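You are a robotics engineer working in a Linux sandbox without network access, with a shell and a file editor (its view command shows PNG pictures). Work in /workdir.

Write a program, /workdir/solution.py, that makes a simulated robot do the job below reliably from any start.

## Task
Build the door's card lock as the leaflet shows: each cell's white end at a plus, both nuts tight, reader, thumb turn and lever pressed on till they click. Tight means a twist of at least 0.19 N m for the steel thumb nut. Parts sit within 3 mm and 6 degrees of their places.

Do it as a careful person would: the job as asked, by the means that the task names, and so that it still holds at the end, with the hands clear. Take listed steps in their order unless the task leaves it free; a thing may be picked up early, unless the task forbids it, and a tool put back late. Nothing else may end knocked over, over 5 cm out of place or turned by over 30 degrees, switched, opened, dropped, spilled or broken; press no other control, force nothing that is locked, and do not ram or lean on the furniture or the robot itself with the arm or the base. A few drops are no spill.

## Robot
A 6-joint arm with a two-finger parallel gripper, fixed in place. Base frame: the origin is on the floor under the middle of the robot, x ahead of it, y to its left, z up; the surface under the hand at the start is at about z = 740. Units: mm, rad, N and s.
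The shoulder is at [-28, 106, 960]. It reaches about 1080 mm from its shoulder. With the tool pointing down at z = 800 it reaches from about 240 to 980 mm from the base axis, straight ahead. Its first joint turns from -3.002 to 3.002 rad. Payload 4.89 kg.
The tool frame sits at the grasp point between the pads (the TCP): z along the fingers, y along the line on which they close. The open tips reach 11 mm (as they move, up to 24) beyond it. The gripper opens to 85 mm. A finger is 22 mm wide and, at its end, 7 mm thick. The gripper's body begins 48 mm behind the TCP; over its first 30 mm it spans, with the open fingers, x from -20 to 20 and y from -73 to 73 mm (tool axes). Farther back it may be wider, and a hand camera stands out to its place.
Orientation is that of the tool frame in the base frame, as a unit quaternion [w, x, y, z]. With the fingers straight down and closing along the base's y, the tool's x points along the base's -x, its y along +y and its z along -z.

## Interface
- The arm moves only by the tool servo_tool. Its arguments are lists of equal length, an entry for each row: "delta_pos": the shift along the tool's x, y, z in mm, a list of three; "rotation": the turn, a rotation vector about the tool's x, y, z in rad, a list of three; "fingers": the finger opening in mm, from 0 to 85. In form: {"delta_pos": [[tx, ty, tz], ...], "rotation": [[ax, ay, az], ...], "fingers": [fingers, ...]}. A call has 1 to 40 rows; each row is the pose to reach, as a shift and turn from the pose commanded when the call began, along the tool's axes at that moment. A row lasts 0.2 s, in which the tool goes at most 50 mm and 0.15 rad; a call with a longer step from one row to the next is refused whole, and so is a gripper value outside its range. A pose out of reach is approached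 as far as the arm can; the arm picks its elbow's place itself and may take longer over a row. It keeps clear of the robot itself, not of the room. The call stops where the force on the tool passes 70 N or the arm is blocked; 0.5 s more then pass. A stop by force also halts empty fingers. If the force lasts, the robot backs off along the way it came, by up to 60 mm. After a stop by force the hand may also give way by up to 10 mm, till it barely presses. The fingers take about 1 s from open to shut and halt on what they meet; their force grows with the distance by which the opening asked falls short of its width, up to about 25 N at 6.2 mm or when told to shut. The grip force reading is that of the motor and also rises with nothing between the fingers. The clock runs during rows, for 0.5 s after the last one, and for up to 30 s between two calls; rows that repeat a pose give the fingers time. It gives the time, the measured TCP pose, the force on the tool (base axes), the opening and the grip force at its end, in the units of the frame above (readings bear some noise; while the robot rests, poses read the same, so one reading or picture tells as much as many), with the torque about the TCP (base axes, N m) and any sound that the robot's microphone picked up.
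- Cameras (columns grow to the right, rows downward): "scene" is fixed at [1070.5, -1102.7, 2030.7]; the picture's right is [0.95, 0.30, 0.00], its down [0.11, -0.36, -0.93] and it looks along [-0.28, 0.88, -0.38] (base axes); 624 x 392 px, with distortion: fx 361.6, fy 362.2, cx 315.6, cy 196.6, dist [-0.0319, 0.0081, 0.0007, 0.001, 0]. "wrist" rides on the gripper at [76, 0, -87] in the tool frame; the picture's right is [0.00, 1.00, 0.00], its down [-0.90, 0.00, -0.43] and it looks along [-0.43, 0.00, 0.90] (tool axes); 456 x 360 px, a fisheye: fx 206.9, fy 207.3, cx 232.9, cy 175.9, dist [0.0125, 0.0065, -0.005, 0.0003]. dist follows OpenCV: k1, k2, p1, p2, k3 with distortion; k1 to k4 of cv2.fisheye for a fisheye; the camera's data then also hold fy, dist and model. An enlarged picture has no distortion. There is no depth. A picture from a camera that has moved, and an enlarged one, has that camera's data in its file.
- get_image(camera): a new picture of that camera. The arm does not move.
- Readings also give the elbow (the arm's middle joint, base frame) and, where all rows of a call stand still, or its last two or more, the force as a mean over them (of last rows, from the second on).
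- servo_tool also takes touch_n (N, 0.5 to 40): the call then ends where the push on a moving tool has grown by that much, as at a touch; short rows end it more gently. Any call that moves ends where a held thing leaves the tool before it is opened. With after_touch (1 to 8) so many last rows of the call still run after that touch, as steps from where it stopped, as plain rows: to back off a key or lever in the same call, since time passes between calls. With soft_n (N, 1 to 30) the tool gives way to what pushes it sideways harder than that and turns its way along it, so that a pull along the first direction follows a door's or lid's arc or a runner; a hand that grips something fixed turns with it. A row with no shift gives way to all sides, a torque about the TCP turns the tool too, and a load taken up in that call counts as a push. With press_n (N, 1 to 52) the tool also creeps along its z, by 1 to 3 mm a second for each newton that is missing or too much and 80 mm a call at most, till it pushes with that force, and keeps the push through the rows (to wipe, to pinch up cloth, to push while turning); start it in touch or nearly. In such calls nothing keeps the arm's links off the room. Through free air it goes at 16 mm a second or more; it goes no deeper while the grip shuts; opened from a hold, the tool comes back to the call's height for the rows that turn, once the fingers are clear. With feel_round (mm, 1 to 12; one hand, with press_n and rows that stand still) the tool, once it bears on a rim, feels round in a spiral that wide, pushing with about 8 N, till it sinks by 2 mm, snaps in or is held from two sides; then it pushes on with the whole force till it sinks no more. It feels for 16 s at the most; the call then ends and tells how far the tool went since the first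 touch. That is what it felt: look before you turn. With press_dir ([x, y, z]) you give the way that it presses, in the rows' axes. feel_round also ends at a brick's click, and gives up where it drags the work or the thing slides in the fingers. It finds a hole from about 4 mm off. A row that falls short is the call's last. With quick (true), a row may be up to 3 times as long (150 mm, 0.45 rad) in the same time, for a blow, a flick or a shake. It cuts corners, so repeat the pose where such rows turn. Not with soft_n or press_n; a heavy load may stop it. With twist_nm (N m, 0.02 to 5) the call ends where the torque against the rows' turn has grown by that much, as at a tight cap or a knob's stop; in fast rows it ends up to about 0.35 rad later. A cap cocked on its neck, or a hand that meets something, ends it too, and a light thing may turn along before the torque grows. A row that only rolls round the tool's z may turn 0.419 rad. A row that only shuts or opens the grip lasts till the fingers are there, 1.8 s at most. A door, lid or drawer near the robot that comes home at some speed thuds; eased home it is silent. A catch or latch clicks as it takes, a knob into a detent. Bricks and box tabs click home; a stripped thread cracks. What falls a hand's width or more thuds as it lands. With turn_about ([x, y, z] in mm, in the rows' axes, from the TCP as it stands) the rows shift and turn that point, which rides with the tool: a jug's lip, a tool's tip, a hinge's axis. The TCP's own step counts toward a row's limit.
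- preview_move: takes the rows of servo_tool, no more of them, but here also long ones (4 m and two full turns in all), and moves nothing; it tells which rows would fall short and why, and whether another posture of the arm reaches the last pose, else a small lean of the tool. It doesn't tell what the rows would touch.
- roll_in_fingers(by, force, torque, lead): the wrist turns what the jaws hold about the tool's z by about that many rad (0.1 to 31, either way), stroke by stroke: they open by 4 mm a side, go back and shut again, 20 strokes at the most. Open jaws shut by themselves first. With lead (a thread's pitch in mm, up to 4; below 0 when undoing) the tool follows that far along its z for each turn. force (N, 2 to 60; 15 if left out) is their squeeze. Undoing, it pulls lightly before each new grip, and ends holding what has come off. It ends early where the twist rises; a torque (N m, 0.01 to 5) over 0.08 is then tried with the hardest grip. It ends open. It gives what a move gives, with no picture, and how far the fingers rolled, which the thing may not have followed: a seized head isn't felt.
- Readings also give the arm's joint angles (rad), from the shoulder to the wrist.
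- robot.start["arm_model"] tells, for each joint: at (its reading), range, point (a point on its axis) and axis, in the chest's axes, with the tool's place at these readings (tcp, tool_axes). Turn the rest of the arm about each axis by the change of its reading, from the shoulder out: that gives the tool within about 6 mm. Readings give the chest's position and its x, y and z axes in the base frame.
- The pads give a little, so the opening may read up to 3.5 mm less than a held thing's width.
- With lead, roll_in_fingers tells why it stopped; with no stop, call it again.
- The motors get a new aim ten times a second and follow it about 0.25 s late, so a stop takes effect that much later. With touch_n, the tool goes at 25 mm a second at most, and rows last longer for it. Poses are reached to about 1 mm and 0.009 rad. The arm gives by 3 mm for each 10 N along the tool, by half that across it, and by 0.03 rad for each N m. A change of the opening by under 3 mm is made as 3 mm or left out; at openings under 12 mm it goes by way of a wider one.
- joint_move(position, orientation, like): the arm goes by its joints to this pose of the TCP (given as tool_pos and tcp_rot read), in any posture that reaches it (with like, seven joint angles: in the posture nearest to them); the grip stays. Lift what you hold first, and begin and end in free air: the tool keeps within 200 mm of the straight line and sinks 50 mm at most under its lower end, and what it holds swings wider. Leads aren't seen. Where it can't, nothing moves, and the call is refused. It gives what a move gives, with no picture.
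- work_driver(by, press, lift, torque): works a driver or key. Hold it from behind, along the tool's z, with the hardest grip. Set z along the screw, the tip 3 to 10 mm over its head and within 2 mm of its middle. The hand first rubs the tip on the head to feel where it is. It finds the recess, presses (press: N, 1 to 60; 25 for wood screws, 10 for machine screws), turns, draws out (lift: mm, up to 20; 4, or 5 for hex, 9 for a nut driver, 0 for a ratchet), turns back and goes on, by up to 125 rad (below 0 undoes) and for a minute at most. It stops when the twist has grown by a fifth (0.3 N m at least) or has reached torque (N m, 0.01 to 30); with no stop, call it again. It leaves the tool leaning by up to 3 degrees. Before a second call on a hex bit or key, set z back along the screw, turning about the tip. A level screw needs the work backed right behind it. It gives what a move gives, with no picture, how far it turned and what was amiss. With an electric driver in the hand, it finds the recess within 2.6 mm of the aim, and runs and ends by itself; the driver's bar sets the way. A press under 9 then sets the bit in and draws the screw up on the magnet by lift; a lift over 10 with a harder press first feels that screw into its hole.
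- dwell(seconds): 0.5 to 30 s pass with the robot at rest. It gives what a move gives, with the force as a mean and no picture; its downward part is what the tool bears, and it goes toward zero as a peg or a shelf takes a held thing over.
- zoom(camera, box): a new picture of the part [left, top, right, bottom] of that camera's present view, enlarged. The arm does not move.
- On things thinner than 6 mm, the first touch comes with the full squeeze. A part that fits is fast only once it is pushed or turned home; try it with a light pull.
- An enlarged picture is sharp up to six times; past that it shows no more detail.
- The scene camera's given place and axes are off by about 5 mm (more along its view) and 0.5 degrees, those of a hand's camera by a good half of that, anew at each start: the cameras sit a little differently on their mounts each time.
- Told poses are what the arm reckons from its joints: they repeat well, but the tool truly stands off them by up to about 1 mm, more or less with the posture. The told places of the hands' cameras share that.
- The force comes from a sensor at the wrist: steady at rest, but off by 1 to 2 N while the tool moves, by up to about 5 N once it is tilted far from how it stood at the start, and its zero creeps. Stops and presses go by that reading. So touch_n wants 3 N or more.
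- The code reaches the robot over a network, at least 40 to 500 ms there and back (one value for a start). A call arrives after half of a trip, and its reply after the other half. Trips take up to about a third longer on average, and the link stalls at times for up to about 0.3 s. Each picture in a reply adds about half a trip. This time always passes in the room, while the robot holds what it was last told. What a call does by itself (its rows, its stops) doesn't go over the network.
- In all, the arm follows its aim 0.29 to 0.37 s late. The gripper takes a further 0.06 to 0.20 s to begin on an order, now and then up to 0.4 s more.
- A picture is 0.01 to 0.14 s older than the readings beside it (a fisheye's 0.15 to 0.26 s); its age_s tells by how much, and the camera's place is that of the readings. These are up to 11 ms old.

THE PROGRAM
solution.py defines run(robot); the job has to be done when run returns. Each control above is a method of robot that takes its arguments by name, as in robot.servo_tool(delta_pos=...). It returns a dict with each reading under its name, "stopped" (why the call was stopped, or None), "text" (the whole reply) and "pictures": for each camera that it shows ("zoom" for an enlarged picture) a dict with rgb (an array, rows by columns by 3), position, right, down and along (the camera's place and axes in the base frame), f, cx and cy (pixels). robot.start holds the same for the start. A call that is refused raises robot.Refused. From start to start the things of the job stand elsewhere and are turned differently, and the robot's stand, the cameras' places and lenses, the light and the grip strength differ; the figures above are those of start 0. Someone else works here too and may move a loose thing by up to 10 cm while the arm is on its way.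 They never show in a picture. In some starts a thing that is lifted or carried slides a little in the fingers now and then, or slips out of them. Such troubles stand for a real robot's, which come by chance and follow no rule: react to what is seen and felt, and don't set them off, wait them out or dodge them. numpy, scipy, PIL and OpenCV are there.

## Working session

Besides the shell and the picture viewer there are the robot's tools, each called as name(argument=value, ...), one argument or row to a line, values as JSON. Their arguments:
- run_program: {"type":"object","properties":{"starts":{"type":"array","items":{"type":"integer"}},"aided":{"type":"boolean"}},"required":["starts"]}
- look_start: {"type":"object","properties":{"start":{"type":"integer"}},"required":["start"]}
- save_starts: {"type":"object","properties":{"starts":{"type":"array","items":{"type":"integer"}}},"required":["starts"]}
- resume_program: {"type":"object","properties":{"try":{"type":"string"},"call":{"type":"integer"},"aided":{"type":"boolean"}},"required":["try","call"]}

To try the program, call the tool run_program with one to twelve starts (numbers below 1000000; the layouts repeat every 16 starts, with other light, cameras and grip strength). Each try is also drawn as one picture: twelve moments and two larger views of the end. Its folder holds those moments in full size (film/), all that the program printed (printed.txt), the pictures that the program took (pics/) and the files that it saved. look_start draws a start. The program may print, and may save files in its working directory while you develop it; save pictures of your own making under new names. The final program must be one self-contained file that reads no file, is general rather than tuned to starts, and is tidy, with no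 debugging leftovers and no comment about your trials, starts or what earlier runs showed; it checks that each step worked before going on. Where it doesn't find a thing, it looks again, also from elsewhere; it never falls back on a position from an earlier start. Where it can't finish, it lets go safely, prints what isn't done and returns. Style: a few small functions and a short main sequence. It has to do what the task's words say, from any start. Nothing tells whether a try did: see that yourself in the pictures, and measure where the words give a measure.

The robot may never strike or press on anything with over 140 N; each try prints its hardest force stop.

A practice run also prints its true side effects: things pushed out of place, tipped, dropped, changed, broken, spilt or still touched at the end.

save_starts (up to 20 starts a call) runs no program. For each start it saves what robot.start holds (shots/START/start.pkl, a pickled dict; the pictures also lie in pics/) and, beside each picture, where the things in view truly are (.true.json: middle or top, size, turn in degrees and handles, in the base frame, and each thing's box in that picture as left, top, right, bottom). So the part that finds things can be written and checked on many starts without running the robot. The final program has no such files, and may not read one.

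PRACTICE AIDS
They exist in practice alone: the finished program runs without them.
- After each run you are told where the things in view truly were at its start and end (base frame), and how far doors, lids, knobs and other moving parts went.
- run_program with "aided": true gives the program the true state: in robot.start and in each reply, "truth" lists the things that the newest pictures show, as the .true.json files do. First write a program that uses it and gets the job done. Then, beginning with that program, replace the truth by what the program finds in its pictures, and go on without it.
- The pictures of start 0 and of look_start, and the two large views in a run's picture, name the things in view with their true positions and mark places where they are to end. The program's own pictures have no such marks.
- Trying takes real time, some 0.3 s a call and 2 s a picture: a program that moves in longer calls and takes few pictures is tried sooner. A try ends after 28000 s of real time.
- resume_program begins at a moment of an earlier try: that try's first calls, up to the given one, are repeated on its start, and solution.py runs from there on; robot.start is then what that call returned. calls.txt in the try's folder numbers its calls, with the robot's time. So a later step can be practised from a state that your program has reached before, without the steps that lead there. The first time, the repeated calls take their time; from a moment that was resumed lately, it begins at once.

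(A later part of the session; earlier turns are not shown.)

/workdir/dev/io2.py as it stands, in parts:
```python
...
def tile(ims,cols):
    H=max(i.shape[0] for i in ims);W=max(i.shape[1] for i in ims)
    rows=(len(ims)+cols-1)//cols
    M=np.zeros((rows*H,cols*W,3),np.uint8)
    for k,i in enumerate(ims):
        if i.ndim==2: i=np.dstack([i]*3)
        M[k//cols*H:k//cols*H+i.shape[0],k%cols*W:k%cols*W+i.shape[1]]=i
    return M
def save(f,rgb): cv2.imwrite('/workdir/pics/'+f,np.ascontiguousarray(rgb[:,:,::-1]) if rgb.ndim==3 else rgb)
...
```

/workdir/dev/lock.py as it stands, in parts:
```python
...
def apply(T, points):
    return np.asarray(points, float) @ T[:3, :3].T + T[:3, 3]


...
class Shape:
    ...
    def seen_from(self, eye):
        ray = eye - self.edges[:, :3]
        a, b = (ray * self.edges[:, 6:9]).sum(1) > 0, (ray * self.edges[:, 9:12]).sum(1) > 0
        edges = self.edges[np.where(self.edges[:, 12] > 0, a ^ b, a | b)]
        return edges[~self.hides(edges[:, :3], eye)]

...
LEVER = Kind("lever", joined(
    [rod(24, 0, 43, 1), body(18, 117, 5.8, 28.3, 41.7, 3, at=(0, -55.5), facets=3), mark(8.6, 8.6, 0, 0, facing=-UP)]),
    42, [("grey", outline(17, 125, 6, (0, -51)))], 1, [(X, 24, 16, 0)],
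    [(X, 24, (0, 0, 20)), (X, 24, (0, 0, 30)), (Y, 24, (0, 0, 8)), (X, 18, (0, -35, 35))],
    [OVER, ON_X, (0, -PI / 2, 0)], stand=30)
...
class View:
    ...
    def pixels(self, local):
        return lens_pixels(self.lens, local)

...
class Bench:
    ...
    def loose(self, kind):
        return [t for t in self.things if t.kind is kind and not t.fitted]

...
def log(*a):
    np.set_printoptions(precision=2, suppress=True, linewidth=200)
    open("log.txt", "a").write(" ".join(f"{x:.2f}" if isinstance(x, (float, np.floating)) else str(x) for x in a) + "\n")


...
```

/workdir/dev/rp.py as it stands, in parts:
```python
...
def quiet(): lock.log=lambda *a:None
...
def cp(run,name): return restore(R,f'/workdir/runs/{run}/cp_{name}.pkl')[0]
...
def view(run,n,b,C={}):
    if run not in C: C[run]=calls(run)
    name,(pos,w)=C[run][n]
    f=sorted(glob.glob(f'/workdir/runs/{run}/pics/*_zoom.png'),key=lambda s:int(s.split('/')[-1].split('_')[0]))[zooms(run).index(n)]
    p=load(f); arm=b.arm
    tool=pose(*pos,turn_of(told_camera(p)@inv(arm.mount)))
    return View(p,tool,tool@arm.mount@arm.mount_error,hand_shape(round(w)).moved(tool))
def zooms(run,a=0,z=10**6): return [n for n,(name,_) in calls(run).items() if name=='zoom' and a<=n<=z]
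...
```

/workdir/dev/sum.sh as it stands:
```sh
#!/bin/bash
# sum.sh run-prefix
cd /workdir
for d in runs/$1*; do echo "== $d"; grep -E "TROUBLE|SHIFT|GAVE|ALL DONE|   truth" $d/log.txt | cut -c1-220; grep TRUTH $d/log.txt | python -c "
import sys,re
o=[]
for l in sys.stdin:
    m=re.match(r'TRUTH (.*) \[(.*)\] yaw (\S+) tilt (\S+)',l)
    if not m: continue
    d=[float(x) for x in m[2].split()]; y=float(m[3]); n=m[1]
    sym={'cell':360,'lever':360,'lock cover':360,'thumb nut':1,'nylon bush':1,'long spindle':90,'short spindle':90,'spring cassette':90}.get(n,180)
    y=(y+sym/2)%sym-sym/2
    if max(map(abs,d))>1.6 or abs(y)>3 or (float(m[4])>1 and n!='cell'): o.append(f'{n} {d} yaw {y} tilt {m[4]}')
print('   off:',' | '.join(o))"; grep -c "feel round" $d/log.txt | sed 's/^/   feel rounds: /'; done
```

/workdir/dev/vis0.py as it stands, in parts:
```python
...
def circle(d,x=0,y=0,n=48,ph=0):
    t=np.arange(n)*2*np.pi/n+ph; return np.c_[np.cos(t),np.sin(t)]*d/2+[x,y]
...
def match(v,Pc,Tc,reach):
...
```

run_program(
  starts=[2,3,6,7,13,14,15,24],
  aided=true,
)

```text
start 2: the program crashed; ended at 1862 s after 900 calls; force stops 0; side effects: lock holder is still touched; lock cell1 is still touched; picture: runs/031_start2/film.png
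truly, at the start (base frame, mm): spring cassette middle [649.0, 207.0, 746.0], turned -5.0 degrees; clutch motor middle [987.0, 373.0, 750.0], turned 24.0 degrees; circuit board middle [341.0, 695.0, 746.0], turned 122.0 degrees; cell holder middle [421.0, 528.0, 745.0], turned 118.0 degrees; green cell middle [494.0, 600.0, 747.0], turned -26.0 degrees; green cell middle [564.0, 682.0, 747.0], turned -141.0 degrees; lock cover middle [479.0, 332.0, 754.0], turned -46.0 degrees; nylon bush middle [740.0, 227.0, 744.0], turned -11.0 degrees; steel thumb nut middle [460.0, 446.0, 747.0], turned 150.0 degrees; steel thumb nut middle [581.0, 436.0, 747.0], turned -99.0 degrees; card reader middle [776.0, 121.0, 747.0], turned 14.0 degrees; thumb turn middle [638.0, 329.0, 754.0], turned 69.0 degrees; lever handle middle [898.0, 252.0, 791.0], turned -43.0 degrees; zero button middle [202.0, 682.0, 751.0], turned -32.0 degrees; red service button middle [244.0, 725.0, 751.0], turned -43.0 degrees; one button middle [163.0, 721.0, 751.0], turned -49.0 degrees
truly, at the end (base frame, mm): spring cassette middle [715.0, 438.0, 796.0], turned -45.0 degrees; clutch motor middle [684.0, 469.0, 793.0], turned -45.0 degrees; circuit board middle [656.0, 497.0, 799.0], turned -45.0 degrees; cell holder middle [612.0, 544.0, 792.0], turned -46.0 degrees; green cell middle [593.0, 562.0, 797.0], turned 44.0 degrees; green cell middle [605.0, 548.0, 804.0], turned -135.0 degrees; green cell middle [494.0, 600.0, 747.0], turned -26.0 degrees; green cell middle [564.0, 682.0, 747.0], turned -141.0 degrees; lock cover middle [479.0, 332.0, 754.0], turned -46.0 degrees; nylon bush middle [740.0, 227.0, 744.0], turned -11.0 degrees; steel thumb nut middle [460.0, 446.0, 747.0], turned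 150.0 degrees; steel thumb nut middle [581.0, 436.0, 747.0], turned -99.0 degrees; card reader middle [776.0, 121.0, 747.0], turned 14.0 degrees; thumb turn middle [638.0, 329.0, 754.0], turned 69.0 degrees; lever handle middle [898.0, 252.0, 791.0], turned -43.0 degrees; cell rest middle [484.0, 682.0, 744.0], turned -45.0 degrees
cell: the cell does not go into its place
cell: the cell does not go into its place
cell: the cell does not go into its place
cell: the cell does not go into its place
cell: the cell does not go into its place
cell: the cell does not go into its place
cell: stopped in row 16: the held thing left the tool; the commanded pose is now the measured one
cell: the cell does not go into its place
cell: the cell does not go into its place
cell: the cell does not go into its place
cell: the cell does not go into its place
cell: the cell does not go into its place
Traceback (most recent call last):
  File "solution.py", line 1564, in run
    finish(bench)
    ~~~~~~^^^^^^^
  File "solution.py", line 1551, in finish
    build(bench) if undone(bench, INSIDE) else [do(bench, step) for step in undone(bench, OUTSIDE)]
    ~~~~~^^^^^^^
  File "solution.py", line 1425, in build
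    do(bench, step)
    ~~^^^^^^^^^^^^^
  File "solution.py", line 1393, in do
    advance(bench, step, thing)
    ~~~~~~~^^^^^^^^^^^^^^^^^^^^
  File "solution.py", line 1354, in advance
    insert(bench, step, seat)
    ~~~~~~^^^^^^^^^^^^^^^^^^^
  File "solution.py", line 1191, in insert
    arm.move(raised(goal @ pose(nudge), step.entry + 3) @ inv(bench.in_hand), speed=10)
    ~~~~~~~~^^^^^^^^^^^^^^^^^^^^^^^^^^^^^^^^^^^^^^^^^^^^^^^^^^^^^^^^^^^^^^^^^^^^^^^^^^^
  File "solution.py", line 616, in move
    stopped = self.servo(part + part[-1:] * (1 if rows else 2))
  File "solution.py", line 588, in servo
    stopped = self.call("servo_tool", delta_pos=[T[:3, 3].tolist() for T in steps],
  File "solution.py", line 577, in call
    self.state = getattr(self.robot, control)(**arguments)
                 ~~~~~~~~~~~~~~~~~~~~~~~~~~~~^^^^^^^^^^^^^
  File "solution.py", line 1473, in call
    raise DevAbort()
<run_path>.DevAbort

start 3: the program ran to its end; ended at 1432 s after 431 calls; force stops 0; side effects: none; picture: runs/031_start3/film.png
truly, at the start (base frame, mm): spring cassette middle [739.0, 221.0, 746.0], turned -10.0 degrees; clutch motor middle [654.0, 351.0, 750.0], turned -84.0 degrees; circuit board middle [365.0, 439.0, 746.0], turned 141.0 degrees; cell holder middle [392.0, 569.0, 745.0], turned 14.0 degrees; green cell middle [421.0, 667.0, 747.0], turned 97.0 degrees; lock cover middle [543.0, 332.0, 754.0], turned -43.0 degrees; nylon bush middle [412.0, 348.0, 744.0], turned 69.0 degrees; steel thumb nut middle [509.0, 500.0, 747.0], turned -139.0 degrees; steel thumb nut middle [559.0, 461.0, 747.0], turned -104.0 degrees; card reader middle [684.0, 142.0, 747.0], turned 42.0 degrees; thumb turn middle [701.0, 291.0, 754.0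], turned 50.0 degrees; lever handle middle [937.0, 245.0, 791.0], turned -47.0 degrees; zero button middle [202.0, 682.0, 751.0], turned -32.0 degrees; one button middle [163.0, 721.0, 751.0], turned -49.0 degrees; red service button middle [244.0, 725.0, 751.0], turned -43.0 degrees; five button middle [124.0, 760.0, 751.0], turned -55.0 degrees
truly, at the end (base frame, mm): lock cover middle [676.0, 477.0, 795.0], turned -45.0 degrees; nylon bush middle [715.0, 438.0, 813.0], turned 24.0 degrees; steel thumb nut middle [572.0, 581.0, 816.0], turned -164.0 degrees; steel thumb nut middle [779.0, 374.0, 816.0], turned -138.0 degrees; card reader middle [611.0, 542.0, 813.0], turned -45.0 degrees; thumb turn middle [750.0, 402.0, 823.0], turned -45.0 degrees; lever handle middle [679.0, 402.0, 839.0], turned -45.0 degrees; leaflet middle [823.0, 625.0, 873.0], turned -45.0 degrees; spindle block middle [914.0, 284.0, 767.0], turned -47.0 degrees; cell rest middle [484.0, 682.0, 744.0], turned -45.0 degrees
cell holder: the cell holder is not where it was

start 6: the program ran to its end; ended at 1774 s after 524 calls; force stops 0; side effects: none; picture: runs/031_start6/film.png
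truly, at the start (base frame, mm): long spindle middle [202.0, -752.0, 783.0], turned -122.0 degrees; short spindle middle [180.0, -789.0, 777.0], turned -122.0 degrees; spring cassette middle [109.0, -682.0, 746.0], turned -108.0 degrees; clutch motor middle [251.0, -844.0, 750.0], turned -125.0 degrees; circuit board middle [517.0, -186.0, 746.0], turned -123.0 degrees; cell holder middle [440.0, -297.0, 745.0], turned -176.0 degrees; green cell middle [537.0, -417.0, 751.0], turned -45.0 degrees; lock cover middle [204.0, -414.0, 754.0], turned -128.0 degrees; nylon bush middle [477.0, -375.0, 744.0], turned -54.0 degrees; steel thumb nut middle [368.0, -393.0, 747.0], turned -158.0 degrees; steel thumb nut middle [282.0, -482.0, 747.0], turned 86.0 degrees; card reader middle [-24.0, -619.0, 747.0], turned 36.0 degrees; thumb turn middle [228.0, -542.0, 754.0], turned 131.0 degrees; lever handle middle [112.0, -801.0, 791.0], turned -122.0 degrees; spindle block middle [144.0, -769.0, 767.0], turned -122.0 degrees; body wash bottle middle [-46.0, -859.0, 804.0], turned -134.0 degrees
truly, at the end (base frame, mm): lock cover middle [370.0, -569.0, 795.0], turned -135.0 degrees; nylon bush middle [332.0, -608.0, 813.0], turned -136.0 degrees; steel thumb nut middle [268.0, -673.0, 816.0], turned -169.0 degrees; steel thumb nut middle [474.0, -466.0, 816.0], turned 102.0 degrees; card reader middle [435.0, -504.0, 813.0], turned -135.0 degrees; thumb turn middle [296.0, -644.0, 823.0], turned 45.0 degrees; lever handle middle [295.0, -573.0, 839.0], turned -135.0 degrees; leaflet middle [519.0, -717.0, 873.0], turned -135.0 degrees; spindle block middle [144.0, -769.0, 767.0], turned -122.0 degrees; cell rest middle [576.0, -378.0, 744.0], turned -135.0 degrees
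long spindle: stopped in row 21: the held thing left the tool; the commanded pose is now the measured one
cell holder: the cell holder does not go into its place
cell holder: stopped in row 16: the held thing left the tool; the commanded pose is now the measured one

start 7: the program ran to its end; ended at 2074 s after 499 calls; force stops 0; side effects: none; picture: runs/031_start7/film.png
truly, at the start (base frame, mm): long spindle middle [694.0, -336.0, 783.0], turned -81.0 degrees; short spindle middle [701.0, -379.0, 777.0], turned -81.0 degrees; spring cassette middle [530.0, -405.0, 746.0], turned 114.0 degrees; clutch motor middle [533.0, -283.0, 750.0], turned 72.0 degrees; circuit board middle [508.0, 255.0, 746.0], turned -172.0 degrees; cell holder middle [503.0, 151.0, 745.0], turned 75.0 degrees; green cell middle [651.0, 199.0, 747.0], turned -55.0 degrees; green cell middle [809.0, 199.0, 747.0], turned 26.0 degrees; green cell middle [714.0, 93.0, 747.0], turned -180.0 degrees; green cell middle [793.0, 77.0, 747.0], turned 131.0 degrees; lock cover middle [495.0, -71.0, 754.0], turned -88.0 degrees; nylon bush middle [584.0, 145.0, 744.0], turned -75.0 degrees; steel thumb nut middle [628.0, 72.0, 747.0], turned 137.0 degrees; steel thumb nut middle [600.0, -125.0, 747.0], turned -66.0 degrees; card reader middle [448.0, -413.0, 747.0], turned -87.0 degrees; thumb turn middle [611.0, -253.0, 754.0], turned 83.0 degrees
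truly, at the end (base frame, mm): lock cover middle [715.0, -89.0, 795.0], turned -90.0 degrees; nylon bush middle [715.0, -146.0, 813.0], turned -112.0 degrees; steel thumb nut middle [715.0, -236.0, 816.0], turned 86.0 degrees; steel thumb nut middle [715.0, 56.0, 816.0], turned -62.0 degrees; card reader middle [715.0, 3.0, 813.0], turned -90.0 degrees; thumb turn middle [715.0, -196.0, 823.0], turned 91.0 degrees; lever handle middle [664.0, -146.0, 839.0], turned -90.0 degrees; leaflet middle [924.0, -90.0, 873.0], turned -90.0 degrees; spindle block middle [659.0, -388.0, 767.0], turned -81.0 degrees; cell rest middle [724.0, 205.0, 744.0], turned -82.0 degrees
thumb turn: stopped in row 3: the held thing left the tool; the commanded pose is now the measured one
lever: the lever was not found

start 13: the program ran to its end; ended at 1411 s after 412 calls; force stops 0; side effects: none; picture: runs/031_start13/film.png
truly, at the start (base frame, mm): long spindle middle [804.0, -247.0, 783.0], turned -82.0 degrees; spring cassette middle [633.0, -251.0, 746.0], turned 90.0 degrees; clutch motor middle [556.0, -260.0, 750.0], turned 169.0 degrees; circuit board middle [617.0, 362.0, 746.0], turned 176.0 degrees; cell holder middle [535.0, 211.0, 745.0], turned 159.0 degrees; green cell middle [630.0, 243.0, 747.0], turned 57.0 degrees; green cell middle [806.0, 265.0, 751.0], turned 11.0 degrees; green cell middle [724.0, 217.0, 747.0], turned 125.0 degrees; lock cover middle [548.0, -46.0, 754.0], turned -82.0 degrees; steel thumb nut middle [667.0, 115.0, 747.0], turned -72.0 degrees; steel thumb nut middle [647.0, -63.0, 747.0], turned 93.0 degrees; card reader middle [587.0, -355.0, 747.0], turned -157.0 degrees; thumb turn middle [684.0, -121.0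, 754.0], turned 42.0 degrees; lever handle middle [765.0, -342.0, 791.0], turned -82.0 degrees
truly, at the end (base frame, mm): lock cover middle [765.0, -40.0, 795.0], turned -90.0 degrees; nylon bush middle [765.0, -96.0, 813.0], turned 134.0 degrees; steel thumb nut middle [765.0, 106.0, 816.0], turned -92.0 degrees; steel thumb nut middle [765.0, -186.0, 816.0], turned 119.0 degrees; card reader middle [765.0, 52.0, 813.0], turned 90.0 degrees; thumb turn middle [765.0, -146.0, 823.0], turned 90.0 degrees; lever handle middle [714.0, -96.0, 839.0], turned -90.0 degrees; leaflet middle [974.0, -40.0, 873.0], turned -90.0 degrees; spindle block middle [769.0, -297.0, 767.0], turned -82.0 degrees; cell rest middle [809.0, 248.0, 744.0], turned -79.0 degrees

start 14: the program ran to its end; ended at 1541 s after 501 calls; force stops 0; side effects: none; picture: runs/031_start14/film.png
truly, at the start (base frame, mm): long spindle middle [853.0, 316.0, 783.0], turned -40.0 degrees; spring cassette middle [766.0, 173.0, 746.0], turned 63.0 degrees; clutch motor middle [877.0, 126.0, 750.0], turned 113.0 degrees; circuit board middle [466.0, 640.0, 746.0], turned -18.0 degrees; cell holder middle [374.0, 562.0, 745.0], turned 0.0 degrees; green cell middle [625.0, 838.0, 747.0], turned 11.0 degrees; green cell middle [508.0, 730.0, 751.0], turned 45.0 degrees; green cell middle [511.0, 566.0, 747.0], turned -41.0 degrees; green cell middle [634.0, 751.0, 747.0], turned 25.0 degrees; lock cover middle [536.0, 371.0, 754.0], turned -46.0 degrees; nylon bush middle [673.0, 206.0, 744.0], turned 135.0 degrees; steel thumb nut middle [487.0, 516.0, 747.0], turned -54.0 degrees; steel thumb nut middle [551.0, 479.0, 747.0], turned 66.0 degrees; card reader middle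 [806.0, 57.0, 747.0], turned 173.0 degrees; thumb turn middle [668.0, 369.0, 754.0], turned -114.0 degrees; lever handle middle [887.0, 220.0, 791.0], turned -40.0 degrees
truly, at the end (base frame, mm): long spindle middle [750.0, 473.0, 797.0], turned -45.0 degrees; short spindle middle [786.0, 437.0, 791.0], turned 45.0 degrees; spring cassette middle [750.0, 473.0, 796.0], turned 45.0 degrees; clutch motor middle [719.0, 504.0, 793.0], turned 135.0 degrees; circuit board middle [691.0, 533.0, 799.0], turned -45.0 degrees; cell holder middle [646.0, 578.0, 788.0], turned -45.0 degrees; green cell middle [652.0, 572.0, 793.0], turned 45.0 degrees; green cell middle [639.0, 585.0, 793.0], turned -135.0 degrees; green cell middle [626.0, 597.0, 793.0], turned 45.0 degrees; green cell middle [665.0, 559.0, 793.0], turned -134.0 degrees; lock cover middle [536.0, 371.0, 754.0], turned -46.0 degrees; nylon bush middle [673.0, 206.0, 744.0], turned 135.0 degrees; steel thumb nut middle [487.0, 516.0, 747.0], turned -54.0 degrees; steel thumb nut middle [551.0, 479.0, 747.0], turned 66.0 degrees; card reader middle [806.0, 57.0, 747.0], turned 173.0 degrees; thumb turn middle [668.0, 369.0, 754.0], turned -114.0 degrees
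cell holder: stopped in row 4: the held thing left the tool; the commanded pose is now the measured one
cell: it has left its place
cell: the cell was not found
cell: the cell was not found
cell: there is no way to take the cell
cell: the cell was not found

start 15: the program ran to its end; ended at 1477 s after 441 calls; force stops 0; side effects: none; picture: runs/031_start15/film.png
truly, at the start (base frame, mm): long spindle middle [757.0, 251.0, 783.0], turned -58.0 degrees; spring cassette middle [795.0, 69.0, 746.0], turned -60.0 degrees; clutch motor middle [522.0, 136.0, 750.0], turned -143.0 degrees; circuit board middle [196.0, 480.0, 746.0], turned -92.0 degrees; cell holder middle [337.0, 739.0, 745.0], turned 12.0 degrees; green cell middle [324.0, 556.0, 747.0], turned 59.0 degrees; green cell middle [282.0, 607.0, 747.0], turned -124.0 degrees; green cell middle [438.0, 594.0, 751.0], turned 44.0 degrees; green cell middle [503.0, 710.0, 747.0], turned -126.0 degrees; lock cover middle [397.0, 314.0, 754.0], turned -43.0 degrees; nylon bush middle [571.0, 275.0, 744.0], turned -12.0 degrees; steel thumb nut middle [364.0, 482.0, 747.0], turned -161.0 degrees; steel thumb nut middle [476.0, 414.0, 747.0], turned 88.0 degrees; card reader middle [672.0, 60.0, 747.0], turned 126.0 degrees; thumb turn middle [561.0, 198.0, 754.0], turned -165.0 degrees; lever handle middle [760.0, 148.0, 791.0], turned -58.0 degrees
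truly, at the end (base frame, mm): lock cover middle [605.0, 407.0, 795.0], turned -45.0 degrees; nylon bush middle [645.0, 366.0, 813.0], turned -52.0 degrees; steel thumb nut middle [501.0, 510.0, 816.0], turned -140.0 degrees; steel thumb nut middle [708.0, 303.0, 816.0], turned 12.0 degrees; card reader middle [539.0, 472.0, 813.0], turned 135.0 degrees; thumb turn middle [680.0, 332.0, 823.0], turned 135.0 degrees; lever handle middle [608.0, 331.0, 839.0], turned -45.0 degrees; leaflet middle [782.0, 502.0, 873.0], turned -47.0 degrees; spindle block middle [745.0, 191.0, 767.0], turned -58.0 degrees; cell rest middle [427.0, 607.0, 744.0], turned -46.0 degrees
spring cassette: stopped in row 6: the held thing left the tool; the commanded pose is now the measured one
card reader: stopped in row 6: the held thing left the tool; the commanded pose is now the measured one

start 24: the program ran to its end; ended at 1769 s after 480 calls; force stops 0; side effects: none; picture: runs/031_start24/film.png
truly, at the start (base frame, mm): spring cassette middle [475.0, 406.0, 746.0], turned 87.0 degrees; clutch motor middle [658.0, 288.0, 750.0], turned -111.0 degrees; circuit board middle [219.0, 520.0, 746.0], turned -169.0 degrees; cell holder middle [340.0, 590.0, 745.0], turned 58.0 degrees; green cell middle [462.0, 633.0, 751.0], turned 48.0 degrees; lock cover middle [394.0, 355.0, 754.0], turned 137.0 degrees; nylon bush middle [396.0, 473.0, 744.0], turned 1.0 degrees; steel thumb nut middle [419.0, 571.0, 747.0], turned -75.0 degrees; steel thumb nut middle [454.0, 495.0, 747.0], turned 162.0 degrees; card reader middle [686.0, 93.0, 747.0], turned -141.0 degrees; thumb turn middle [548.0, 349.0, 754.0], turned -119.0 degrees; lever handle middle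 [810.0, 206.0, 791.0], turned -30.0 degrees; zero button middle [131.0, 682.0, 751.0], turned -32.0 degrees; red service button middle [173.0, 725.0, 751.0], turned -43.0 degrees; one button middle [92.0, 721.0, 751.0], turned -49.0 degrees; three button middle [134.0, 764.0, 751.0], turned -40.0 degrees
truly, at the end (base frame, mm): lock cover middle [605.0, 477.0, 795.0], turned -45.0 degrees; nylon bush middle [644.0, 438.0, 813.0], turned -38.0 degrees; steel thumb nut middle [708.0, 374.0, 816.0], turned -56.0 degrees; steel thumb nut middle [501.0, 581.0, 816.0], turned 104.0 degrees; card reader middle [540.0, 542.0, 813.0], turned 135.0 degrees; thumb turn middle [680.0, 402.0, 823.0], turned 135.0 degrees; lever handle middle [608.0, 402.0, 839.0], turned -45.0 degrees; leaflet middle [798.0, 565.0, 873.0], turned -50.0 degrees; spindle block middle [777.0, 237.0, 767.0], turned -30.0 degrees; cell rest middle [421.0, 669.0, 744.0], turned -42.0 degrees
spring cassette: the spring cassette is not where it was
lock cover: stopped in row 6: the held thing left the tool; the commanded pose is now the measured one
thumb nut: stopped in row 16: the held thing left the tool; the commanded pose is now the measured one
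thumb nut: the nut does not come tight
```

```bash
cd /workdir; dev/sum.sh 031 | cut -c1-190 | awk '!/^   truth/ || n++<100' | grep -v "^   off: $" | head -90; grep -v resid runs/031_start2/log.txt | awk '/CHECKPOINT 4 /,/TROUBLE/' | cut -c1-160 | head -75
```

```text
== runs/031_start13
SHIFT nylon bush [ 197.67 -129.27  -49.94]
ALL DONE 1404.30 410
   feel rounds: 4
== runs/031_start14
TROUBLE stopped in row 4: the held thing left the tool; the commanded pose is now the measured one call 120
   truth [([-272.0, -204.0, -44.0], 43, 0)]
SHIFT cell [-267.16 -143.72  -50.02]
SHIFT cell [-261.96  -83.58  -50.01]
TROUBLE audit cell call 298
TROUBLE the cell was not found call 356
   truth [([-83.0, 0.0, 4.0], 90, 27), ([-102.0, 0.0, 4.0], -90, 9), ([-119.0, -0.0, 4.0], 90, 5), ([-65.0, 0.0, 4.0], -89, 16)]
TROUBLE the cell was not found call 416
   truth [([-83.0, 0.0, 4.0], 90, 27), ([-102.0, 0.0, 4.0], -90, 9), ([-119.0, -0.0, 4.0], 90, 5), ([-65.0, 0.0, 4.0], -89, 16)]
TROUBLE there is no way to take the cell call 433
   truth [([-83.0, 0.0, 4.0], 90, 27), ([-102.0, 0.0, 4.0], -90, 9), ([-119.0, -0.0, 4.0], 90, 5), ([-65.0, 0.0, 4.0], -89, 16)]
TROUBLE the cell was not found call 499
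   truth [([-83.0, 0.0, 4.0], 90, 27), ([-102.0, 0.0, 4.0], -90, 9), ([-119.0, -0.0, 4.0], 90, 5), ([-65.0, 0.0, 4.0], -89, 16)]
GAVE UP the cell could not be fitted
   feel rounds: 0
== runs/031_start15
TROUBLE stopped in row 6: the held thing left the tool; the commanded pose is now the measured one call 103
   truth [([374.0, -104.0, -43.0], -15, 0)]
SHIFT cell holder [ 180.56 -157.33  -49.97]
TROUBLE stopped in row 6: the held thing left the tool; the commanded pose is now the measured one call 361
   truth [([296.0, -201.0, -42.0], 177, 0)]
ALL DONE 1471.40 439
   off: spring cassette [0.3, 0.4, 0.7] yaw 4.0 tilt 0
   feel rounds: 2
== runs/031_start2
SHIFT clutch motor [ 247.73 -195.21  -49.92]
TROUBLE the cell does not go into its place call 245
   truth [([-117.0, -1.0, 6.0], 90, 2), ([-97.0, 1.0, 15.0], -89, 4), ([-215.0, -42.0, -42.0], 19, 0), ([-223.0, 66.0, -42.0], -96, 0)]
TROUBLE the cell does not go into its place call 309
   truth [([-117.0, 4.0, 10.0], 87, 8), ([-99.0, 1.0, 16.0], -91, 6), ([-215.0, -42.0, -42.0], 19, 0), ([-223.0, 66.0, -42.0], -96, 0)]
TROUBLE the cell does not go into its place call 368
   truth [([-117.0, 4.0, 10.0], 87, 8), ([-100.0, 1.0, 17.0], -91, 1), ([-215.0, -42.0, -42.0], 19, 0), ([-223.0, 66.0, -42.0], -96, 0)]
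TROUBLE the cell does not go into its place call 427
   truth [([-119.0, 4.0, 10.0], 89, 10), ([-100.0, 1.0, 15.0], -90, 15), ([-215.0, -42.0, -42.0], 19, 0), ([-223.0, 66.0, -42.0], -96, 0)]
TROUBLE the cell does not go into its place call 485
   truth [([-119.0, 2.0, 8.0], 90, 12), ([-100.0, 3.0, 15.0], -91, 21), ([-215.0, -42.0, -42.0], 19, 0), ([-223.0, 66.0, -42.0], -96, 0)]
TROUBLE the cell does not go into its place call 543
   truth [([-119.0, 2.0, 10.0], 90, 10), ([-100.0, 1.0, 15.0], -91, 14), ([-215.0, -42.0, -42.0], 19, 0), ([-223.0, 66.0, -42.0], -96, 0)]
TROUBLE stopped in row 16: the held thing left the tool; the commanded pose is now the measured one call 564
   truth [([-119.0, 3.0, 8.0], 89, 12), ([-100.0, -82.0, -42.0], -90, 22), ([-215.0, -42.0, -42.0], 19, 0), ([-223.0, 66.0, -42.0], -96, 0)]
SHIFT cell [-216.58 -144.31  -50.06]
TROUBLE the cell does not go into its place call 642
   truth [([-119.0, 3.0, 8.0], 89, 12), ([-100.0, 1.0, 13.0], -91, 32), ([-215.0, -42.0, -42.0], 19, 0), ([-223.0, 66.0, -42.0], -96, 0)]
TROUBLE the cell does not go into its place call 700
   truth [([-119.0, 2.0, 10.0], 89, 9), ([-100.0, 3.0, 15.0], -91, 40), ([-215.0, -42.0, -42.0], 19, 0), ([-223.0, 66.0, -42.0], -96, 0)]
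TROUBLE the cell does not go into its place call 758
   truth [([-119.0, 2.0, 8.0], 89, 12), ([-100.0, 2.0, 14.0], -91, 38), ([-215.0, -42.0, -42.0], 19, 0), ([-223.0, 66.0, -42.0], -96, 0)]
TROUBLE the cell does not go into its place call 816
   truth [([-118.0, 1.0, 11.0], 90, 9), ([-100.0, 1.0, 15.0], -91, 86), ([-215.0, -42.0, -42.0], 19, 0), ([-223.0, 66.0, -42.0], -96, 0)]
TROUBLE the cell does not go into its place call 874
   truth [([-118.0, 1.0, 8.0], 89, 12), ([-100.0, 1.0, 15.0], -91, 93), ([-215.0, -42.0, -42.0], 19, 0), ([-223.0, 66.0, -42.0], -96, 0)]
GAVE UP: dev time limit
   off: cell holder [1.6, -0.7, 4.4] yaw 0.0 tilt 5
   feel rounds: 1
== runs/031_start24
TROUBLE the spring cassette is not where it was call 99
   truth [([4.0, -107.0, -44.0], 117, 0)]
SHIFT cell [-256.55 -117.01  -49.96]
TROUBLE stopped in row 6: the held thing left the tool; the commanded pose is now the measured one call 283
   truth [([-0.0, -212.0, -36.0], 0, 0)]
TROUBLE stopped in row 16: the held thing left the tool; the commanded pose is now the measured one call 326
   truth [([-197.0, -65.0, -43.0], -30, 0), ([-144.0, -13.0, 31.0], 199, 51)]
TROUBLE the nut does not come tight call 351
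   truth [([-197.0, -65.0, -43.0], -30, 0), ([-146.0, -0.0, 27.0], 50, 0)]
ALL DONE 1761.00 478
   feel rounds: 3
== runs/031_start3
TROUBLE the cell holder is not where it was call 122
   truth [([-331.0, -120.0, -45.0], 58, 0)]
SHIFT cell [-235.93 -118.35  -49.94]
ALL DONE 1426.40 429
   feel rounds: 2
== runs/031_start6
TROUBLE stopped in row 21: the held thing left the tool; the commanded pose is now the measured one call 49
   truth [([125.0, -71.0, -12.0], 63, 1)]
TROUBLE the cell holder does not go into its place call 177
   truth [([-92.0, -0.0, 3.0], 180, 3)]
TROUBLE stopped in row 16: the held thing left the tool; the commanded pose is now the measured one call 202
   truth [([-92.0, -86.0, -45.0], -1, 0)]
SHIFT cell holder [-299.93  -79.13  -50.09]
SHIFT cell [-315.49  104.36  -50.1 ]
ALL DONE 1767.80 522
   feel rounds: 10
== runs/031_start7
SHIFT cell [-256.2   -64.57  -49.88]
CHECKPOINT 4 call 131
inspect cell holder 0.88 0.91 [-0.73 -0.03  0.1 ]
grasp [ 0.    0.   24.19] width 54.40 lean 0.00 then 0.00 rest 0.00 cost 0.00 open 63
pregrasp cell holder 0.92 [-0.07  0.05 -0.03] z 0.05 tilt 0.16
   grip 54.30 54.40 [-0.3, 0.1, 0.3] [ 0.52 -0.42  0.44]
   hold 0.89 [-0.09 -0.18 -0.01] [-0.02 -0.03  0.33] 54.30
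   hold 0.90 [ 0.04  0.01 -0.05] [ 0.04 -0.03 -0.  ] 54.30
   drift 0.88 [-0.01 -0.2   0.06] 0.02
   miss [ 0.98 -0.38  9.52] [-0.04  0.01  0.01] [-0.5, 0.7, 0.6] 415.40
   miss [ 0.91 -0.17  7.02] [-0.04  0.01  0.01] [-0.6, 0.3, 1.6] 417.20
   feel round
   miss [ 2.03 -0.77  3.84] [ 0.06 -0.82 -0.1 ] [0.0, 2.3, 2.3] 423.90
   hold 0.55 [0.19 0.07 0.12] [-0.01  0.13 -0.64] 54.30
   slid? 0.54 [0.89 0.07 0.57] [-0.08 -0.83 -0.31]
   drift 0.86 [-0.04 -0.31  0.24] 0.01
   height 4.01
   drift 0.92 [-0.06 -0.25 -0.  ] -0.01
   verify cell holder 0.65 [1.49 0.13 0.16] [-0.48 -4.42 -0.2 ] 3.30 
   drift 0.84 [-0.07 -0.08 -0.03] 0.01
   verify cell holder 0.66 [ 1.63  0.16 -0.04] [-0.38 -4.53 -0.25] 3.13 
   drift 0.86 [-0.08 -0.05  0.05] 0.00
   verify cell holder 0.68 [ 1.63  0.19 -0.01] [-0.15 -4.39 -0.23] 2.96 
TRUTH cell holder [ 1.6 -0.7  4.4] yaw 0 tilt 5
cpu 108.46 9060.72
CHECKPOINT 5 call 158
inspect circuit board 0.93 0.94 [-0.14 -0.05 -0.02]
grasp [ 0.   -0.   28.34] width 16 lean 0.00 then 0.00 rest 0.00 cost 0.00 open 25
pregrasp circuit board 0.92 [-0.36  0.03  0.08] z 0.03 tilt 0.01
   grip 16.00 16 [-0.8, 0.4, 1.1] [-0.09 -0.39 -0.13]
   hold 0.77 [-0.2   0.1   0.06] [ 0.21 -0.12 -0.33] 16.00
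   hold 0.81 [-0.09 -0.05 -0.06] [-0.06  0.01  0.25] 16.00
   drift 0.63 [ 0.11 -0.04 -0.14] -0.04
   miss [ 0.08  0.03 10.37] [-0.05  0.37  0.03] [-0.8, 0.1, 0.7] 487.50
   miss [ 0.25 -0.24  0.07] [0.11 0.18 0.03] [-0.4, 0.2, 2.4] 490.10
   miss [ 0.25 -0.24  0.07] [0.11 0.18 0.03] [-0.4, 0.2, 2.4] 490.10
   hold 0.80 [ 0.04 -0.04  0.06] [-0.05  0.09 -0.17] 16.00
   drift 0.73 [ 0.19 -0.12 -0.07] -0.04
   height 0.01
   drift 0.66 [-0.14  0.13 -0.03] 0.01
   verify circuit board 0.92 [ 0.2  -0.19 -0.12] [ 0.69 -0.14  0.17] 0.25 
TRUTH circuit board [ 0.6 -0.   0.6] yaw 0 tilt 0
cpu 114.43 9108.21
CHECKPOINT 6 call 177
inspect cell 0.65 0.72 [ 0.19  0.33 -0.01]
   again 0.66 0.73 [ 0.19  0.33 -0.01]
grasp [ 0.   -0.   25.94] width 50.20 lean 0.00 then 0.00 rest 0.00 cost 0.00 open 59
pregrasp cell 0.88 [-0.03 -0.    0.03] z 0.01 tilt 0.04
   grip 50.40 50.20 [-0.3, 0.7, 1.0] [ 0.08  0.53 -0.46]
   hold 0.97 [-0.08 -0.56  0.08] [ 0.02 -0.02  0.23] 50.40
   hold 0.90 [ 0.07 -0.03  0.04] [-0.02  0.02  0.02] 50.40
   drift 0.45 [-1.48 -0.8   0.03] 0.06
   miss [ 0.43 -0.68 10.13] [-0.03 -0.04 -0.24] [-0.9, 0.3, 0.7] 548.50
   miss [ 0.64 -0.33  3.93] [-0.03 -0.04 -0.24] [-1.2, 0.6, 1.3] 550.70
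   miss [ 0.64 -0.33  3.93] [-0.03 -0.04 -0.24] [-1.2, 0.6, 1.3] 550.70
   hold 0.86 [-0.07  0.   -0.01] [-0.03 -0.02 -0.1 ] 50.40
   drift 0.32 [0.58 0.31 0.03] -0.02
   height 3.97
   drift 0.60 [-0.34  0.2   0.03] 0.00
   verify cell 0.78 [-0.23  0.71  0.38] [-0.   -0.68  0.34] 0.68 1.43
TRUTH cell [ 0.1 -1.   1.3] yaw 0 tilt 3
cpu 133.36 9176.91
CHECKPOINT 7 call 197
inspect cell 0.71 0.74 [0.06 0.42 0.02]
grasp [-3.    0.   25.94] width 50.20 lean 0.00 then 0.00 rest 0.00 cost 0.60 open 59
pregrasp cell 0.84 [-0.22  0.28 -0.26] z -0.26 tilt 0.17
   grip 50.40 50.20 [-0.9, 0.1, 1.0] [-0.27  0.28 -0.53]
   hold 0.78 [-0.33  0.28 -0.03] [-0.06 -0.1   0.71] 50.40
   hold 0.97 [-0.01  0.03  0.03] [ 0.18 -0.   -0.33] 50.40
   drift 0.43 [ 0.01 -0.59 -0.27] 0.08
   miss [0.6  0.37 9.64] [-0.23 -0.08  0.12] [-1.0, 0.0, 0.9] 598.40
   miss [0.13 0.2  6.54] [-0.28  0.03  0.12] [-1.0, 0.4, 1.3] 600.20
   miss [0.13 0.2  6.54] [-0.28  0.03  0.12] [-1.0, 0.4, 1.3] 600.20
   hold 0.88 [-0.21  0.09 -0.1 ] [ 0.19 -0.08 -0.27] 50.40
   drift 0.50 [-0.06 -0.39  0.32] 0.04
   height 6.13
```

```bash
cd /workdir; grep -v resid runs/031_start14/log.txt | awk '/CHECKPOINT 10 /,/TROUBLE the cell was/' | grep -v drift | cut -c1-150 | head -32; python - <<'E'
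import re,glob,collections,numpy as np
S=collections.defaultdict(list)
for f in sorted(glob.glob('/workdir/runs/031*/log.txt')):
    if 'start2/' in f: continue
    aud=False
    for l in open(f):
        if l.startswith('CHECKPOINT 10 '): aud=True
        if l.startswith(('inspect','examine')): aud=False
        m=re.match(r'\s+verify (.*?) ([\d.]+) \[(.*?)\] \[(.*?)\] (\S+) ?(\S*)',l)
        if m:
            r=np.array(m[4].split(),float)
            S[m[1],aud].append((float(m[2]),float(m[5]),np.hypot(r[0],r[1]),float(m[6] or 0)))
for k,v in sorted(S.items()):
    v=np.array(v); print(k,len(v),'sup min/med',v[:,0].min(),np.median(v[:,0]).round(2),'h',np.percentile(v[:,1],[0,50,90,100]).round(1),'tilt',np.percentile(v[:,2],[50,90,100]).round(1),('white %.2f'%v[:,3].min()) if k[0]=='cell' else '')
E
```

```text
CHECKPOINT 10 call 286
   verify cell holder 0.92 [0.   0.21 0.04] [-0.12 -2.1  -0.28] 1.48 
   verify long spindle 0.83 [ 0.77 -0.03  1.72] [ 0.21  0.04 -0.33] 1.73 
   verify short spindle 1.00 [-0.13  0.56  0.61] [ 1.    0.06 -0.38] 0.66 
   verify spring cassette 0.86 [ 0.12 -0.47 -0.82] [0.53 0.15 0.47] -0.61 
   verify circuit board 0.89 [-0.3   0.2  -0.69] [ 1.01 -1.39  0.13] 0.25 
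   verify clutch motor 0.98 [-0.89 -0.07  0.14] [-0.15  1.97  0.14] 0.61 
   verify cell 0.89 [-0.05  1.06  2.76] [-0.    1.67 -0.08] 3.49 0.73
   verify cell 0.89 [-0.09  0.96  2.87] [-0.    1.97 -0.08] 3.73 1.19
   verify cell 0.88 [0.01 0.92 2.92] [-0.    1.57  0.1 ] 3.61 1.88
TROUBLE audit cell call 298
   verify cell 0.79 [0.04 0.11 2.85] [-0.    0.27 -1.3 ] 2.97 0.95
   verify cell 0.92 [-0.14  0.64  2.38] [-0.    1.33  0.18] 2.96 1.37
   verify cell 0.91 [-0.09  0.65  2.18] [-0.    1.22  0.21] 2.71 2.12
   verify cell 0.90 [-0.07 -0.29  0.09] [0.   0.18 1.19] 0.17 0.96
   verify cell 0.73 [0.23 0.42 1.82] [-0.   -0.62  0.22] 2.09 0.80
   verify cell 0.87 [ 0.08 -0.26  1.25] [0.   0.09 0.22] 1.29 1.62
examine cell 0.10 [666.64 572.65 795.14] door [-73.42  11.16   5.74] tilt 9.67
leads []
leads [array([-506.,  -86.,    7.]), array([-504., -191.,    8.]), array([-451., -185.,    5.])]
examine cell 0.00 [651.58 572.47 795.62] door [-83.92   0.37   6.22] tilt 1.57
examine cell 0.00 [651.58 572.47 795.62] door [-83.92   0.37   6.22] tilt 1.57
examine cell 0.00 [256.7  707.8  740.98] door [-458.51 -183.83  -48.45] tilt 4.84
TROUBLE the cell was not found call 356
('card reader', False) 6 sup min/med 0.96 0.98 h [-0.1  0.1  0.2  0.2] tilt [0.6 0.9 1.1] 
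('cell', False) 28 sup min/med 0.62 0.86 h [-2.   1.1  1.5  1.9] tilt [0.5 1.  1.3] white 0.81
('cell', True) 37 sup min/med 0.73 0.91 h [0.2 1.2 3.1 3.7] tilt [0.6 1.4 2. ] white 0.49
('cell holder', False) 7 sup min/med 0.86 0.91 h [0.1 1.1 1.3 1.4] tilt [0.6 0.8 0.8] 
('cell holder', True) 7 sup min/med 0.77 0.86 h [-2.2  1.3  1.8  1.8] tilt [0.6 2.2 2.3] 
('circuit board', False) 7 sup min/med 0.82 0.87 h [0.  0.2 0.5 0.7] tilt [0.5 0.7 0.8] 
('circuit board', True) 7 sup min/med 0.84 0.89 h [-0.1  0.4  0.5  0.6] tilt [1.4 1.9 2.3] 
('clutch motor', False) 7 sup min/med 0.83 0.87 h [-0.1  0.2  0.4  0.6] tilt [0.4 0.6 0.6] 
('clutch motor', True) 7 sup min/med 0.92 0.97 h [0.2 1.4 1.7 1.8] tilt [2.  2.2 2.5] 
('lever', False) 6 sup min/med 0.72 0.82 h [-0.2  0.   0.1  0.2] tilt [0.6 0.7 0.7] 
('lock cover', False) 6 sup min/med 0.97 1.0 h [0.2 0.6 1.4 1.8] tilt [0.2 0.6 0.9] 
('long spindle', False) 7 sup min/med 0.76 0.86 h [-0.5 -0.4  0.1  0.7] tilt [0.4 0.6 0.8] 
('long spindle', True) 7 sup min/med 0.83 0.85 h [-0.4  1.   1.7  1.7] tilt [0.8 1.  1.1] 
('nylon bush', False) 6 sup min/med 0.94 0.96 h [-0.3 -0.1 -0.   0. ] tilt [0.4 0.5 0.6] 
('short spindle', False) 7 sup min/med 0.82 0.88 h [-0.8  1.   1.7  1.8] tilt [0.6 0.9 0.9] 
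('short spindle', True) 7 sup min/med 0.8 0.88 h [0.2 1.  1.2 1.3] tilt [0.8 1.  1.1] 
('spring cassette', False) 7 sup min/med 0.77 0.82 h [-0.6 -0.4 -0.   0. ] tilt [0.7 1.  1.1] 
('spring cassette', True) 7 sup min/med 0.8 0.88 h [-0.6  0.1  0.8  1.1] tilt [1.9 2.3 2.5] 
('thumb nut', False) 12 sup min/med 0.69 0.89 h [-0.1  0.5  0.6  0.9] tilt [0.2 0.5 1. ] 
('thumb turn', False) 6 sup min/med 0.7 0.74 h [0.6 0.8 0.8 0.8] tilt [0.4 0.4 0.4] 
```

```bash
cd /workdir; grep -v resid runs/031_start6/log.txt | awk '/CHECKPOINT 4 /,/TROUBLE/' | cut -c1-130 | awk '!/miss/ || $0!=p {print} {p=$0}' | head -34; echo; grep -v resid runs/031_start24/log.txt | awk '/CHECKPOINT trouble326/,/CHECKPOINT 13/' | cut -c1-200 | grep -v -E "drift|hold"; grep -v resid runs/031_start7/log.txt | awk '/CHECKPOINT 16 /,/CHECKPOINT 17/' | cut -c1-160 | head -24
```

```text
CHECKPOINT 4 call 133
inspect cell holder 0.93 0.95 [-0.17  0.11  0.1 ]
grasp [ 0.    0.   24.19] width 54.40 lean 0.00 then 0.00 rest 0.00 cost 0.00 open 63
pregrasp cell holder 0.82 [-0.27 -0.17 -0.33] z -0.23 tilt 0.16
   grip 54.20 54.40 [0.5, -0.4, 0.5] [-0.54  0.21  0.55]
   hold 0.76 [-0.71  0.15 -0.15] [-0.06 -0.14  0.14] 54.20
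   hold 0.76 [-0.09 -0.01 -0.04] [ 0.1  -0.02 -0.02] 54.20
   drift 0.87 [-0.09  0.3  -0.45] 0.02
   miss [-0.61  0.32  9.87] [-0.16  0.01  0.04] [0.4, 0.1, 1.1] 399.60
   miss [-0.68  0.11  6.97] [-0.16  0.01  0.04] [0.0, -0.3, 1.0] 401.00
   feel round
   miss [-0.22  0.1   4.57] [-0.18  0.27  0.04] [0.4, -0.7, 0.3] 406.60
   miss [-0.21  0.15  4.57] [-0.24  0.42  0.04] [0.4, -0.4, 0.4] 407.80
   feel round
   miss [-3.72 -0.51  4.17] [-0.14  0.38  0.04] [0.5, -1.0, 1.2] 414.40
   hold 0.42 [-0.15  0.01 -0.04] [-0.15 -0.03  1.03] 54.20
   slid? 0.82 [-1.24  0.06 -0.16] [0.09 4.18 0.01]
   drift 0.87 [ 0.06  0.24 -0.37] 0.02
   height 7.44
   miss [-4.35 -0.43  4.31] [-0.22  4.57  0.05] [0.5, -1.0, 1.2] 414.40
   miss [ 0.3  -0.02 10.27] [-0.24 -0.27 -0.03] [0.5, -0.1, 0.9] 418.40
   miss [ 0.51 -0.09  5.47] [-0.24 -0.27 -0.03] [0.5, -0.3, 1.7] 420.40
   feel round
   miss [0.35 0.45 5.25] [-0.34  0.14  0.44] [8.6, -7.9, 1.0] 437.70
   hold 0.70 [ 0.08 -0.05 -0.  ] [-0.02 -0.01  0.27] 54.20
   drift 0.88 [ 0.23  0.13 -0.25] 0.03
   height 5.33
   miss [0.1  0.54 5.11] [-0.3   0.12  0.16] [8.6, -7.9, 1.0] 437.70
   miss [-0.33 -0.36  9.22] [-0.07 -0.23  0.31] [0.6, -0.4, 0.0] 442.20
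   miss [-0.51 -0.48  7.32] [-0.03 -0.12  0.31] [0.5, -0.8, 0.9] 443.60
   feel round
   miss [ 1.2  -0.82  4.7 ] [0.49 0.89 0.95] [0.9, -1.6, 0.8] 456.30
   miss [ 1.2  -0.82  4.7 ] [0.49 0.89 0.95] [0.0, -0.9, 1.1] 457.50
   feel round

CHECKPOINT trouble326 call 326
   truth [([-197.0, -65.0, -43.0], -30, 0), ([-144.0, -13.0, 31.0], 199, 51)]
examine thumb nut 0.56 [494.51 570.52 820.04] door [-143.66  -12.36   30.46] tilt 50.62
grasp [ 4.09 -0.   28.94] width 26.50 lean 1.00 then 0.12 rest 0.00 cost 1.20 open 32
pregrasp thumb nut 0.96 [-0.34  0.59  0.36] z 76.72 tilt 50.61
   grip 26.00 26.50 [-0.3, 0.1, 1.4] [-0.81  0.27 -0.04]
   miss [-0.1  -0.35 15.8 ] [-0.19 -0.02 -0.01] [0.2, -0.3, 0.2] 1080.60
   miss [-0.07  0.22  6.89] [-0.07 -0.02 -0.01] [0.2, 0.1, 0.4] 1083.30
   miss [-0.07  0.22  6.89] [-0.07 -0.02 -0.01] [0.2, 0.1, 0.4] 1083.30
   height 6.51
   rolled 1.00 : 18.151 strokes: 7
   rolled 0.50 : 15.708 strokes: 6
TROUBLE the nut does not come tight call 351
CHECKPOINT trouble351 call 351
   truth [([-197.0, -65.0, -43.0], -30, 0), ([-146.0, -0.0, 27.0], 50, 0)]
examine thumb nut 0.46 [501.35 580.86 816.05] door [-146.13   -0.22   26.46] tilt 0.63
grasp [ 0.    0.   28.08] width 26.50 lean 0.01 then 0.00 rest 0.00 cost 0.00 open 36
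pregrasp thumb nut 0.96 [0.12 0.08 0.83] z 70.27 tilt 0.12
   grip 26.00 26.50 [0.6, 2.5, 0.5] [-0.6   0.17 -0.25]
   rolled 0.90 : 4.189 strokes: 4 stopped: the twist at the wrist rose to the torque asked for
   verify thumb nut 0.88 [-0.05  0.14 -0.04] [ 1.03 -0.04  3.25] 0.20 
TRUTH thumb nut [-0.5 -0.4  0.4] yaw 149 tilt 0
cpu 298.85 4.27
CHECKPOINT 12 call 368
inspect thumb nut 0.99 1.00 [ 0.26 -0.39  0.25]
grasp [ 0.    0.   28.08] width 26.50 lean 0.00 then 0.00 rest 0.00 cost 0.00 open 36
pregrasp thumb nut 0.98 [ 0.12 -0.18  0.07] z 0.34 tilt 0.20
   grip 26.90 26.50 [0.7, 0.4, 0.5] [-0.21  0.24 -0.48]
   miss [ 0.86  0.6  16.32] [-0.1  -0.11 -0.02] [0.5, 0.0, 0.2] 1332.00
   miss [ 1.05  0.54 13.62] [-0.1  -0.11 -0.02] [0.3, 0.2, 0.9] 1333.90
   feel round
   miss [-0.71 -0.13  7.01] [ 0.25 -0.33  0.1 ] [0.9, 0.8, 1.8] 1339.50
   height 6.83
   rolled 2.40 : 18.5 strokes: 7
   rolled 5.70 : 15.708 strokes: 6
   rolled 6.10 : 3.508 strokes: 4 stopped: the twist at the wrist rose to the torque asked for
   verify thumb nut 0.92 [-0.18 -0.21  0.07] [-0.17  0.08 16.35] 0.11 
TRUTH thumb nut [ 0.3 -0.4  0.4] yaw -11 tilt 0
cpu 305.05 217.47
CHECKPOINT 13 call 388
CHECKPOINT 16 call 427
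inspect lever 0.28 0.29 [ 1.33 -0.93  0.02]
   again 0.43 0.58 [  3.42 -22.52   0.05]
leads [array([348., -55., -28.])]
examine lever 0.42 [ 657.31 -440.38  794.92] door [350.37 -58.13   4.76] tilt 171.88
leads [array([419., -23.,  12.])]
examine lever 0.36 [ 658.11 -438.72  790.51] door [348.71 -57.33   0.35] tilt 2.12
TROUBLE the lever was not found call 460
CHECKPOINT trouble460 call 460
   truth []
examine lever 0.33 [ 656.01 -424.91  807.41] door [334.91 -59.43  17.26] tilt 95.00
leads [array([349., -56., -27.]), array([ 424., -205.,   13.]), array([429.,  98., -36.])]
examine lever 0.66 [ 657.86 -439.74  790.93] door [349.73 -57.59   0.78] tilt 0.18
grasp [ 0.  -0.  40.3] width 24 lean 0.00 then 0.00 rest 0.00 cost 0.00 open 33
pregrasp lever 0.86 [-0.09  0.03  0.04] z 29.83 tilt 0.20
   grip 24.10 24 [-1.1, -1.2, -0.2] [-1.12  0.23  0.13]
   hold 0.87 [ 0.06 -0.   -0.04] [-0.07  0.05  0.02] 24.10
   hold 0.86 [0.11 0.03 0.05] [-0.01 -0.09 -0.02] 24.10
   drift 0.84 [ 0.44 -0.16  0.26] 0.04
   miss [-0.08 -0.07 21.73] [ 0.21  0.17 -0.1 ] [-0.7, -0.3, -1.1] 2036.90
   miss [-0.19  0.33  0.93] [ 0.21  0.17 -0.1 ] [-0.4, -0.7, 0.1] 2041.50
   miss [-0.19  0.33  0.93] [ 0.21  0.17 -0.1 ] [-0.4, -0.7, 0.1] 2041.50
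   hold 0.84 [ 0.03 -0.03 -0.04] [0.   0.01 0.01] 24.10
   drift 0.86 [0.42 0.06 0.17] 0.03
```

```bash
cd /workdir; sed -n '344,351p' runs/031_start24/texts.txt | cut -c1-330; cd dev; OMP_NUM_THREADS=1 python - <<'E'
from rp import *
quiet()
run='031_start7'; b=cp(run,16); th=b.loose(LEVER)[0]; b2=cp(run,'end')
ims=[]
zs=zooms(run,428,490); print(zs)
for n in zs[:1]+zs[2:5]+zs[-11:-9]:
    v=view(run,n,b)
    im=np.uint8(255*(v.rgb/255)**0.75).copy()
    tc=inv(v.camera)@th.pose; e=LEVER.shape.seen_from(inv(tc)[:3,3])
    for p in v.pixels(apply(tc,e[::4,:3])): cv2.circle(im,(int(round(p[0])),int(round(p[1]))),0,(255,0,0),-1)
    im=im[::-1,::-1].copy(); cv2.putText(im,f'{n}',(3,14),0,0.5,(255,255,0),1); ims.append(im)
save('m.png',tile(ims,3))
E
```

```text
344 zoom [('camera', 'wrist')] None None None None 
345 servo_tool [] [502.7, 581.6, 853.6] [0.2, -0.3, 0.2] [0.07, 0.0, 0.0] 26.0 
346 servo_tool [('touch_n', 4)] [503.2, 581.7, 844.7] [0.2, 0.1, 0.4] [0.02, -0.01, -0.01] 24.9 stopped in row 9: the force on the tool changed by as much as was asked; the commanded pose now lies on the row's line, as far along as the tool got
347 zoom [('camera', 'wrist')] None None None None 
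348 roll_in_fingers [('by', 31), ('force', 15), ('torque', 0.3), ('lead', 1)] [498.7, 579.2, 843.7] [-0.1, -0.1, 0.1] [0.04, -0.03, -0.02] 38.4 fingers rolled: 18.151 | strokes: 7
349 roll_in_fingers [('by', 31), ('force', 15), ('torque', 0.3), ('lead', 1)] [498.9, 578.8, 844.2] [1.0, -1.2, 3.2] [0.05, 0.06, 0.0] 38.9 fingers rolled: 15.708 | strokes: 6
350 roll_in_fingers [('by', 31), ('force', 15), ('torque', 0.3), ('lead', 1)] [496.1, 578.7, 848.6] [0.5, 0.4, 0.4] [-0.04, 0.07, -0.03] 0.0 fingers rolled: 0.0 | strokes: 0 | stopped: the jaws are shut, and hold nothing
351 servo_tool [] [496.1, 578.6, 893.9] [0.4, -0.1, 0.4] [0.04, 0.04, -0.02] 40.0 
[429, 431, 433, 435, 437, 439, 441, 443, 445, 447, 450, 452, 454, 456, 458, 460, 464, 466, 468, 470, 472, 474, 476, 478, 483, 485, 488]
```

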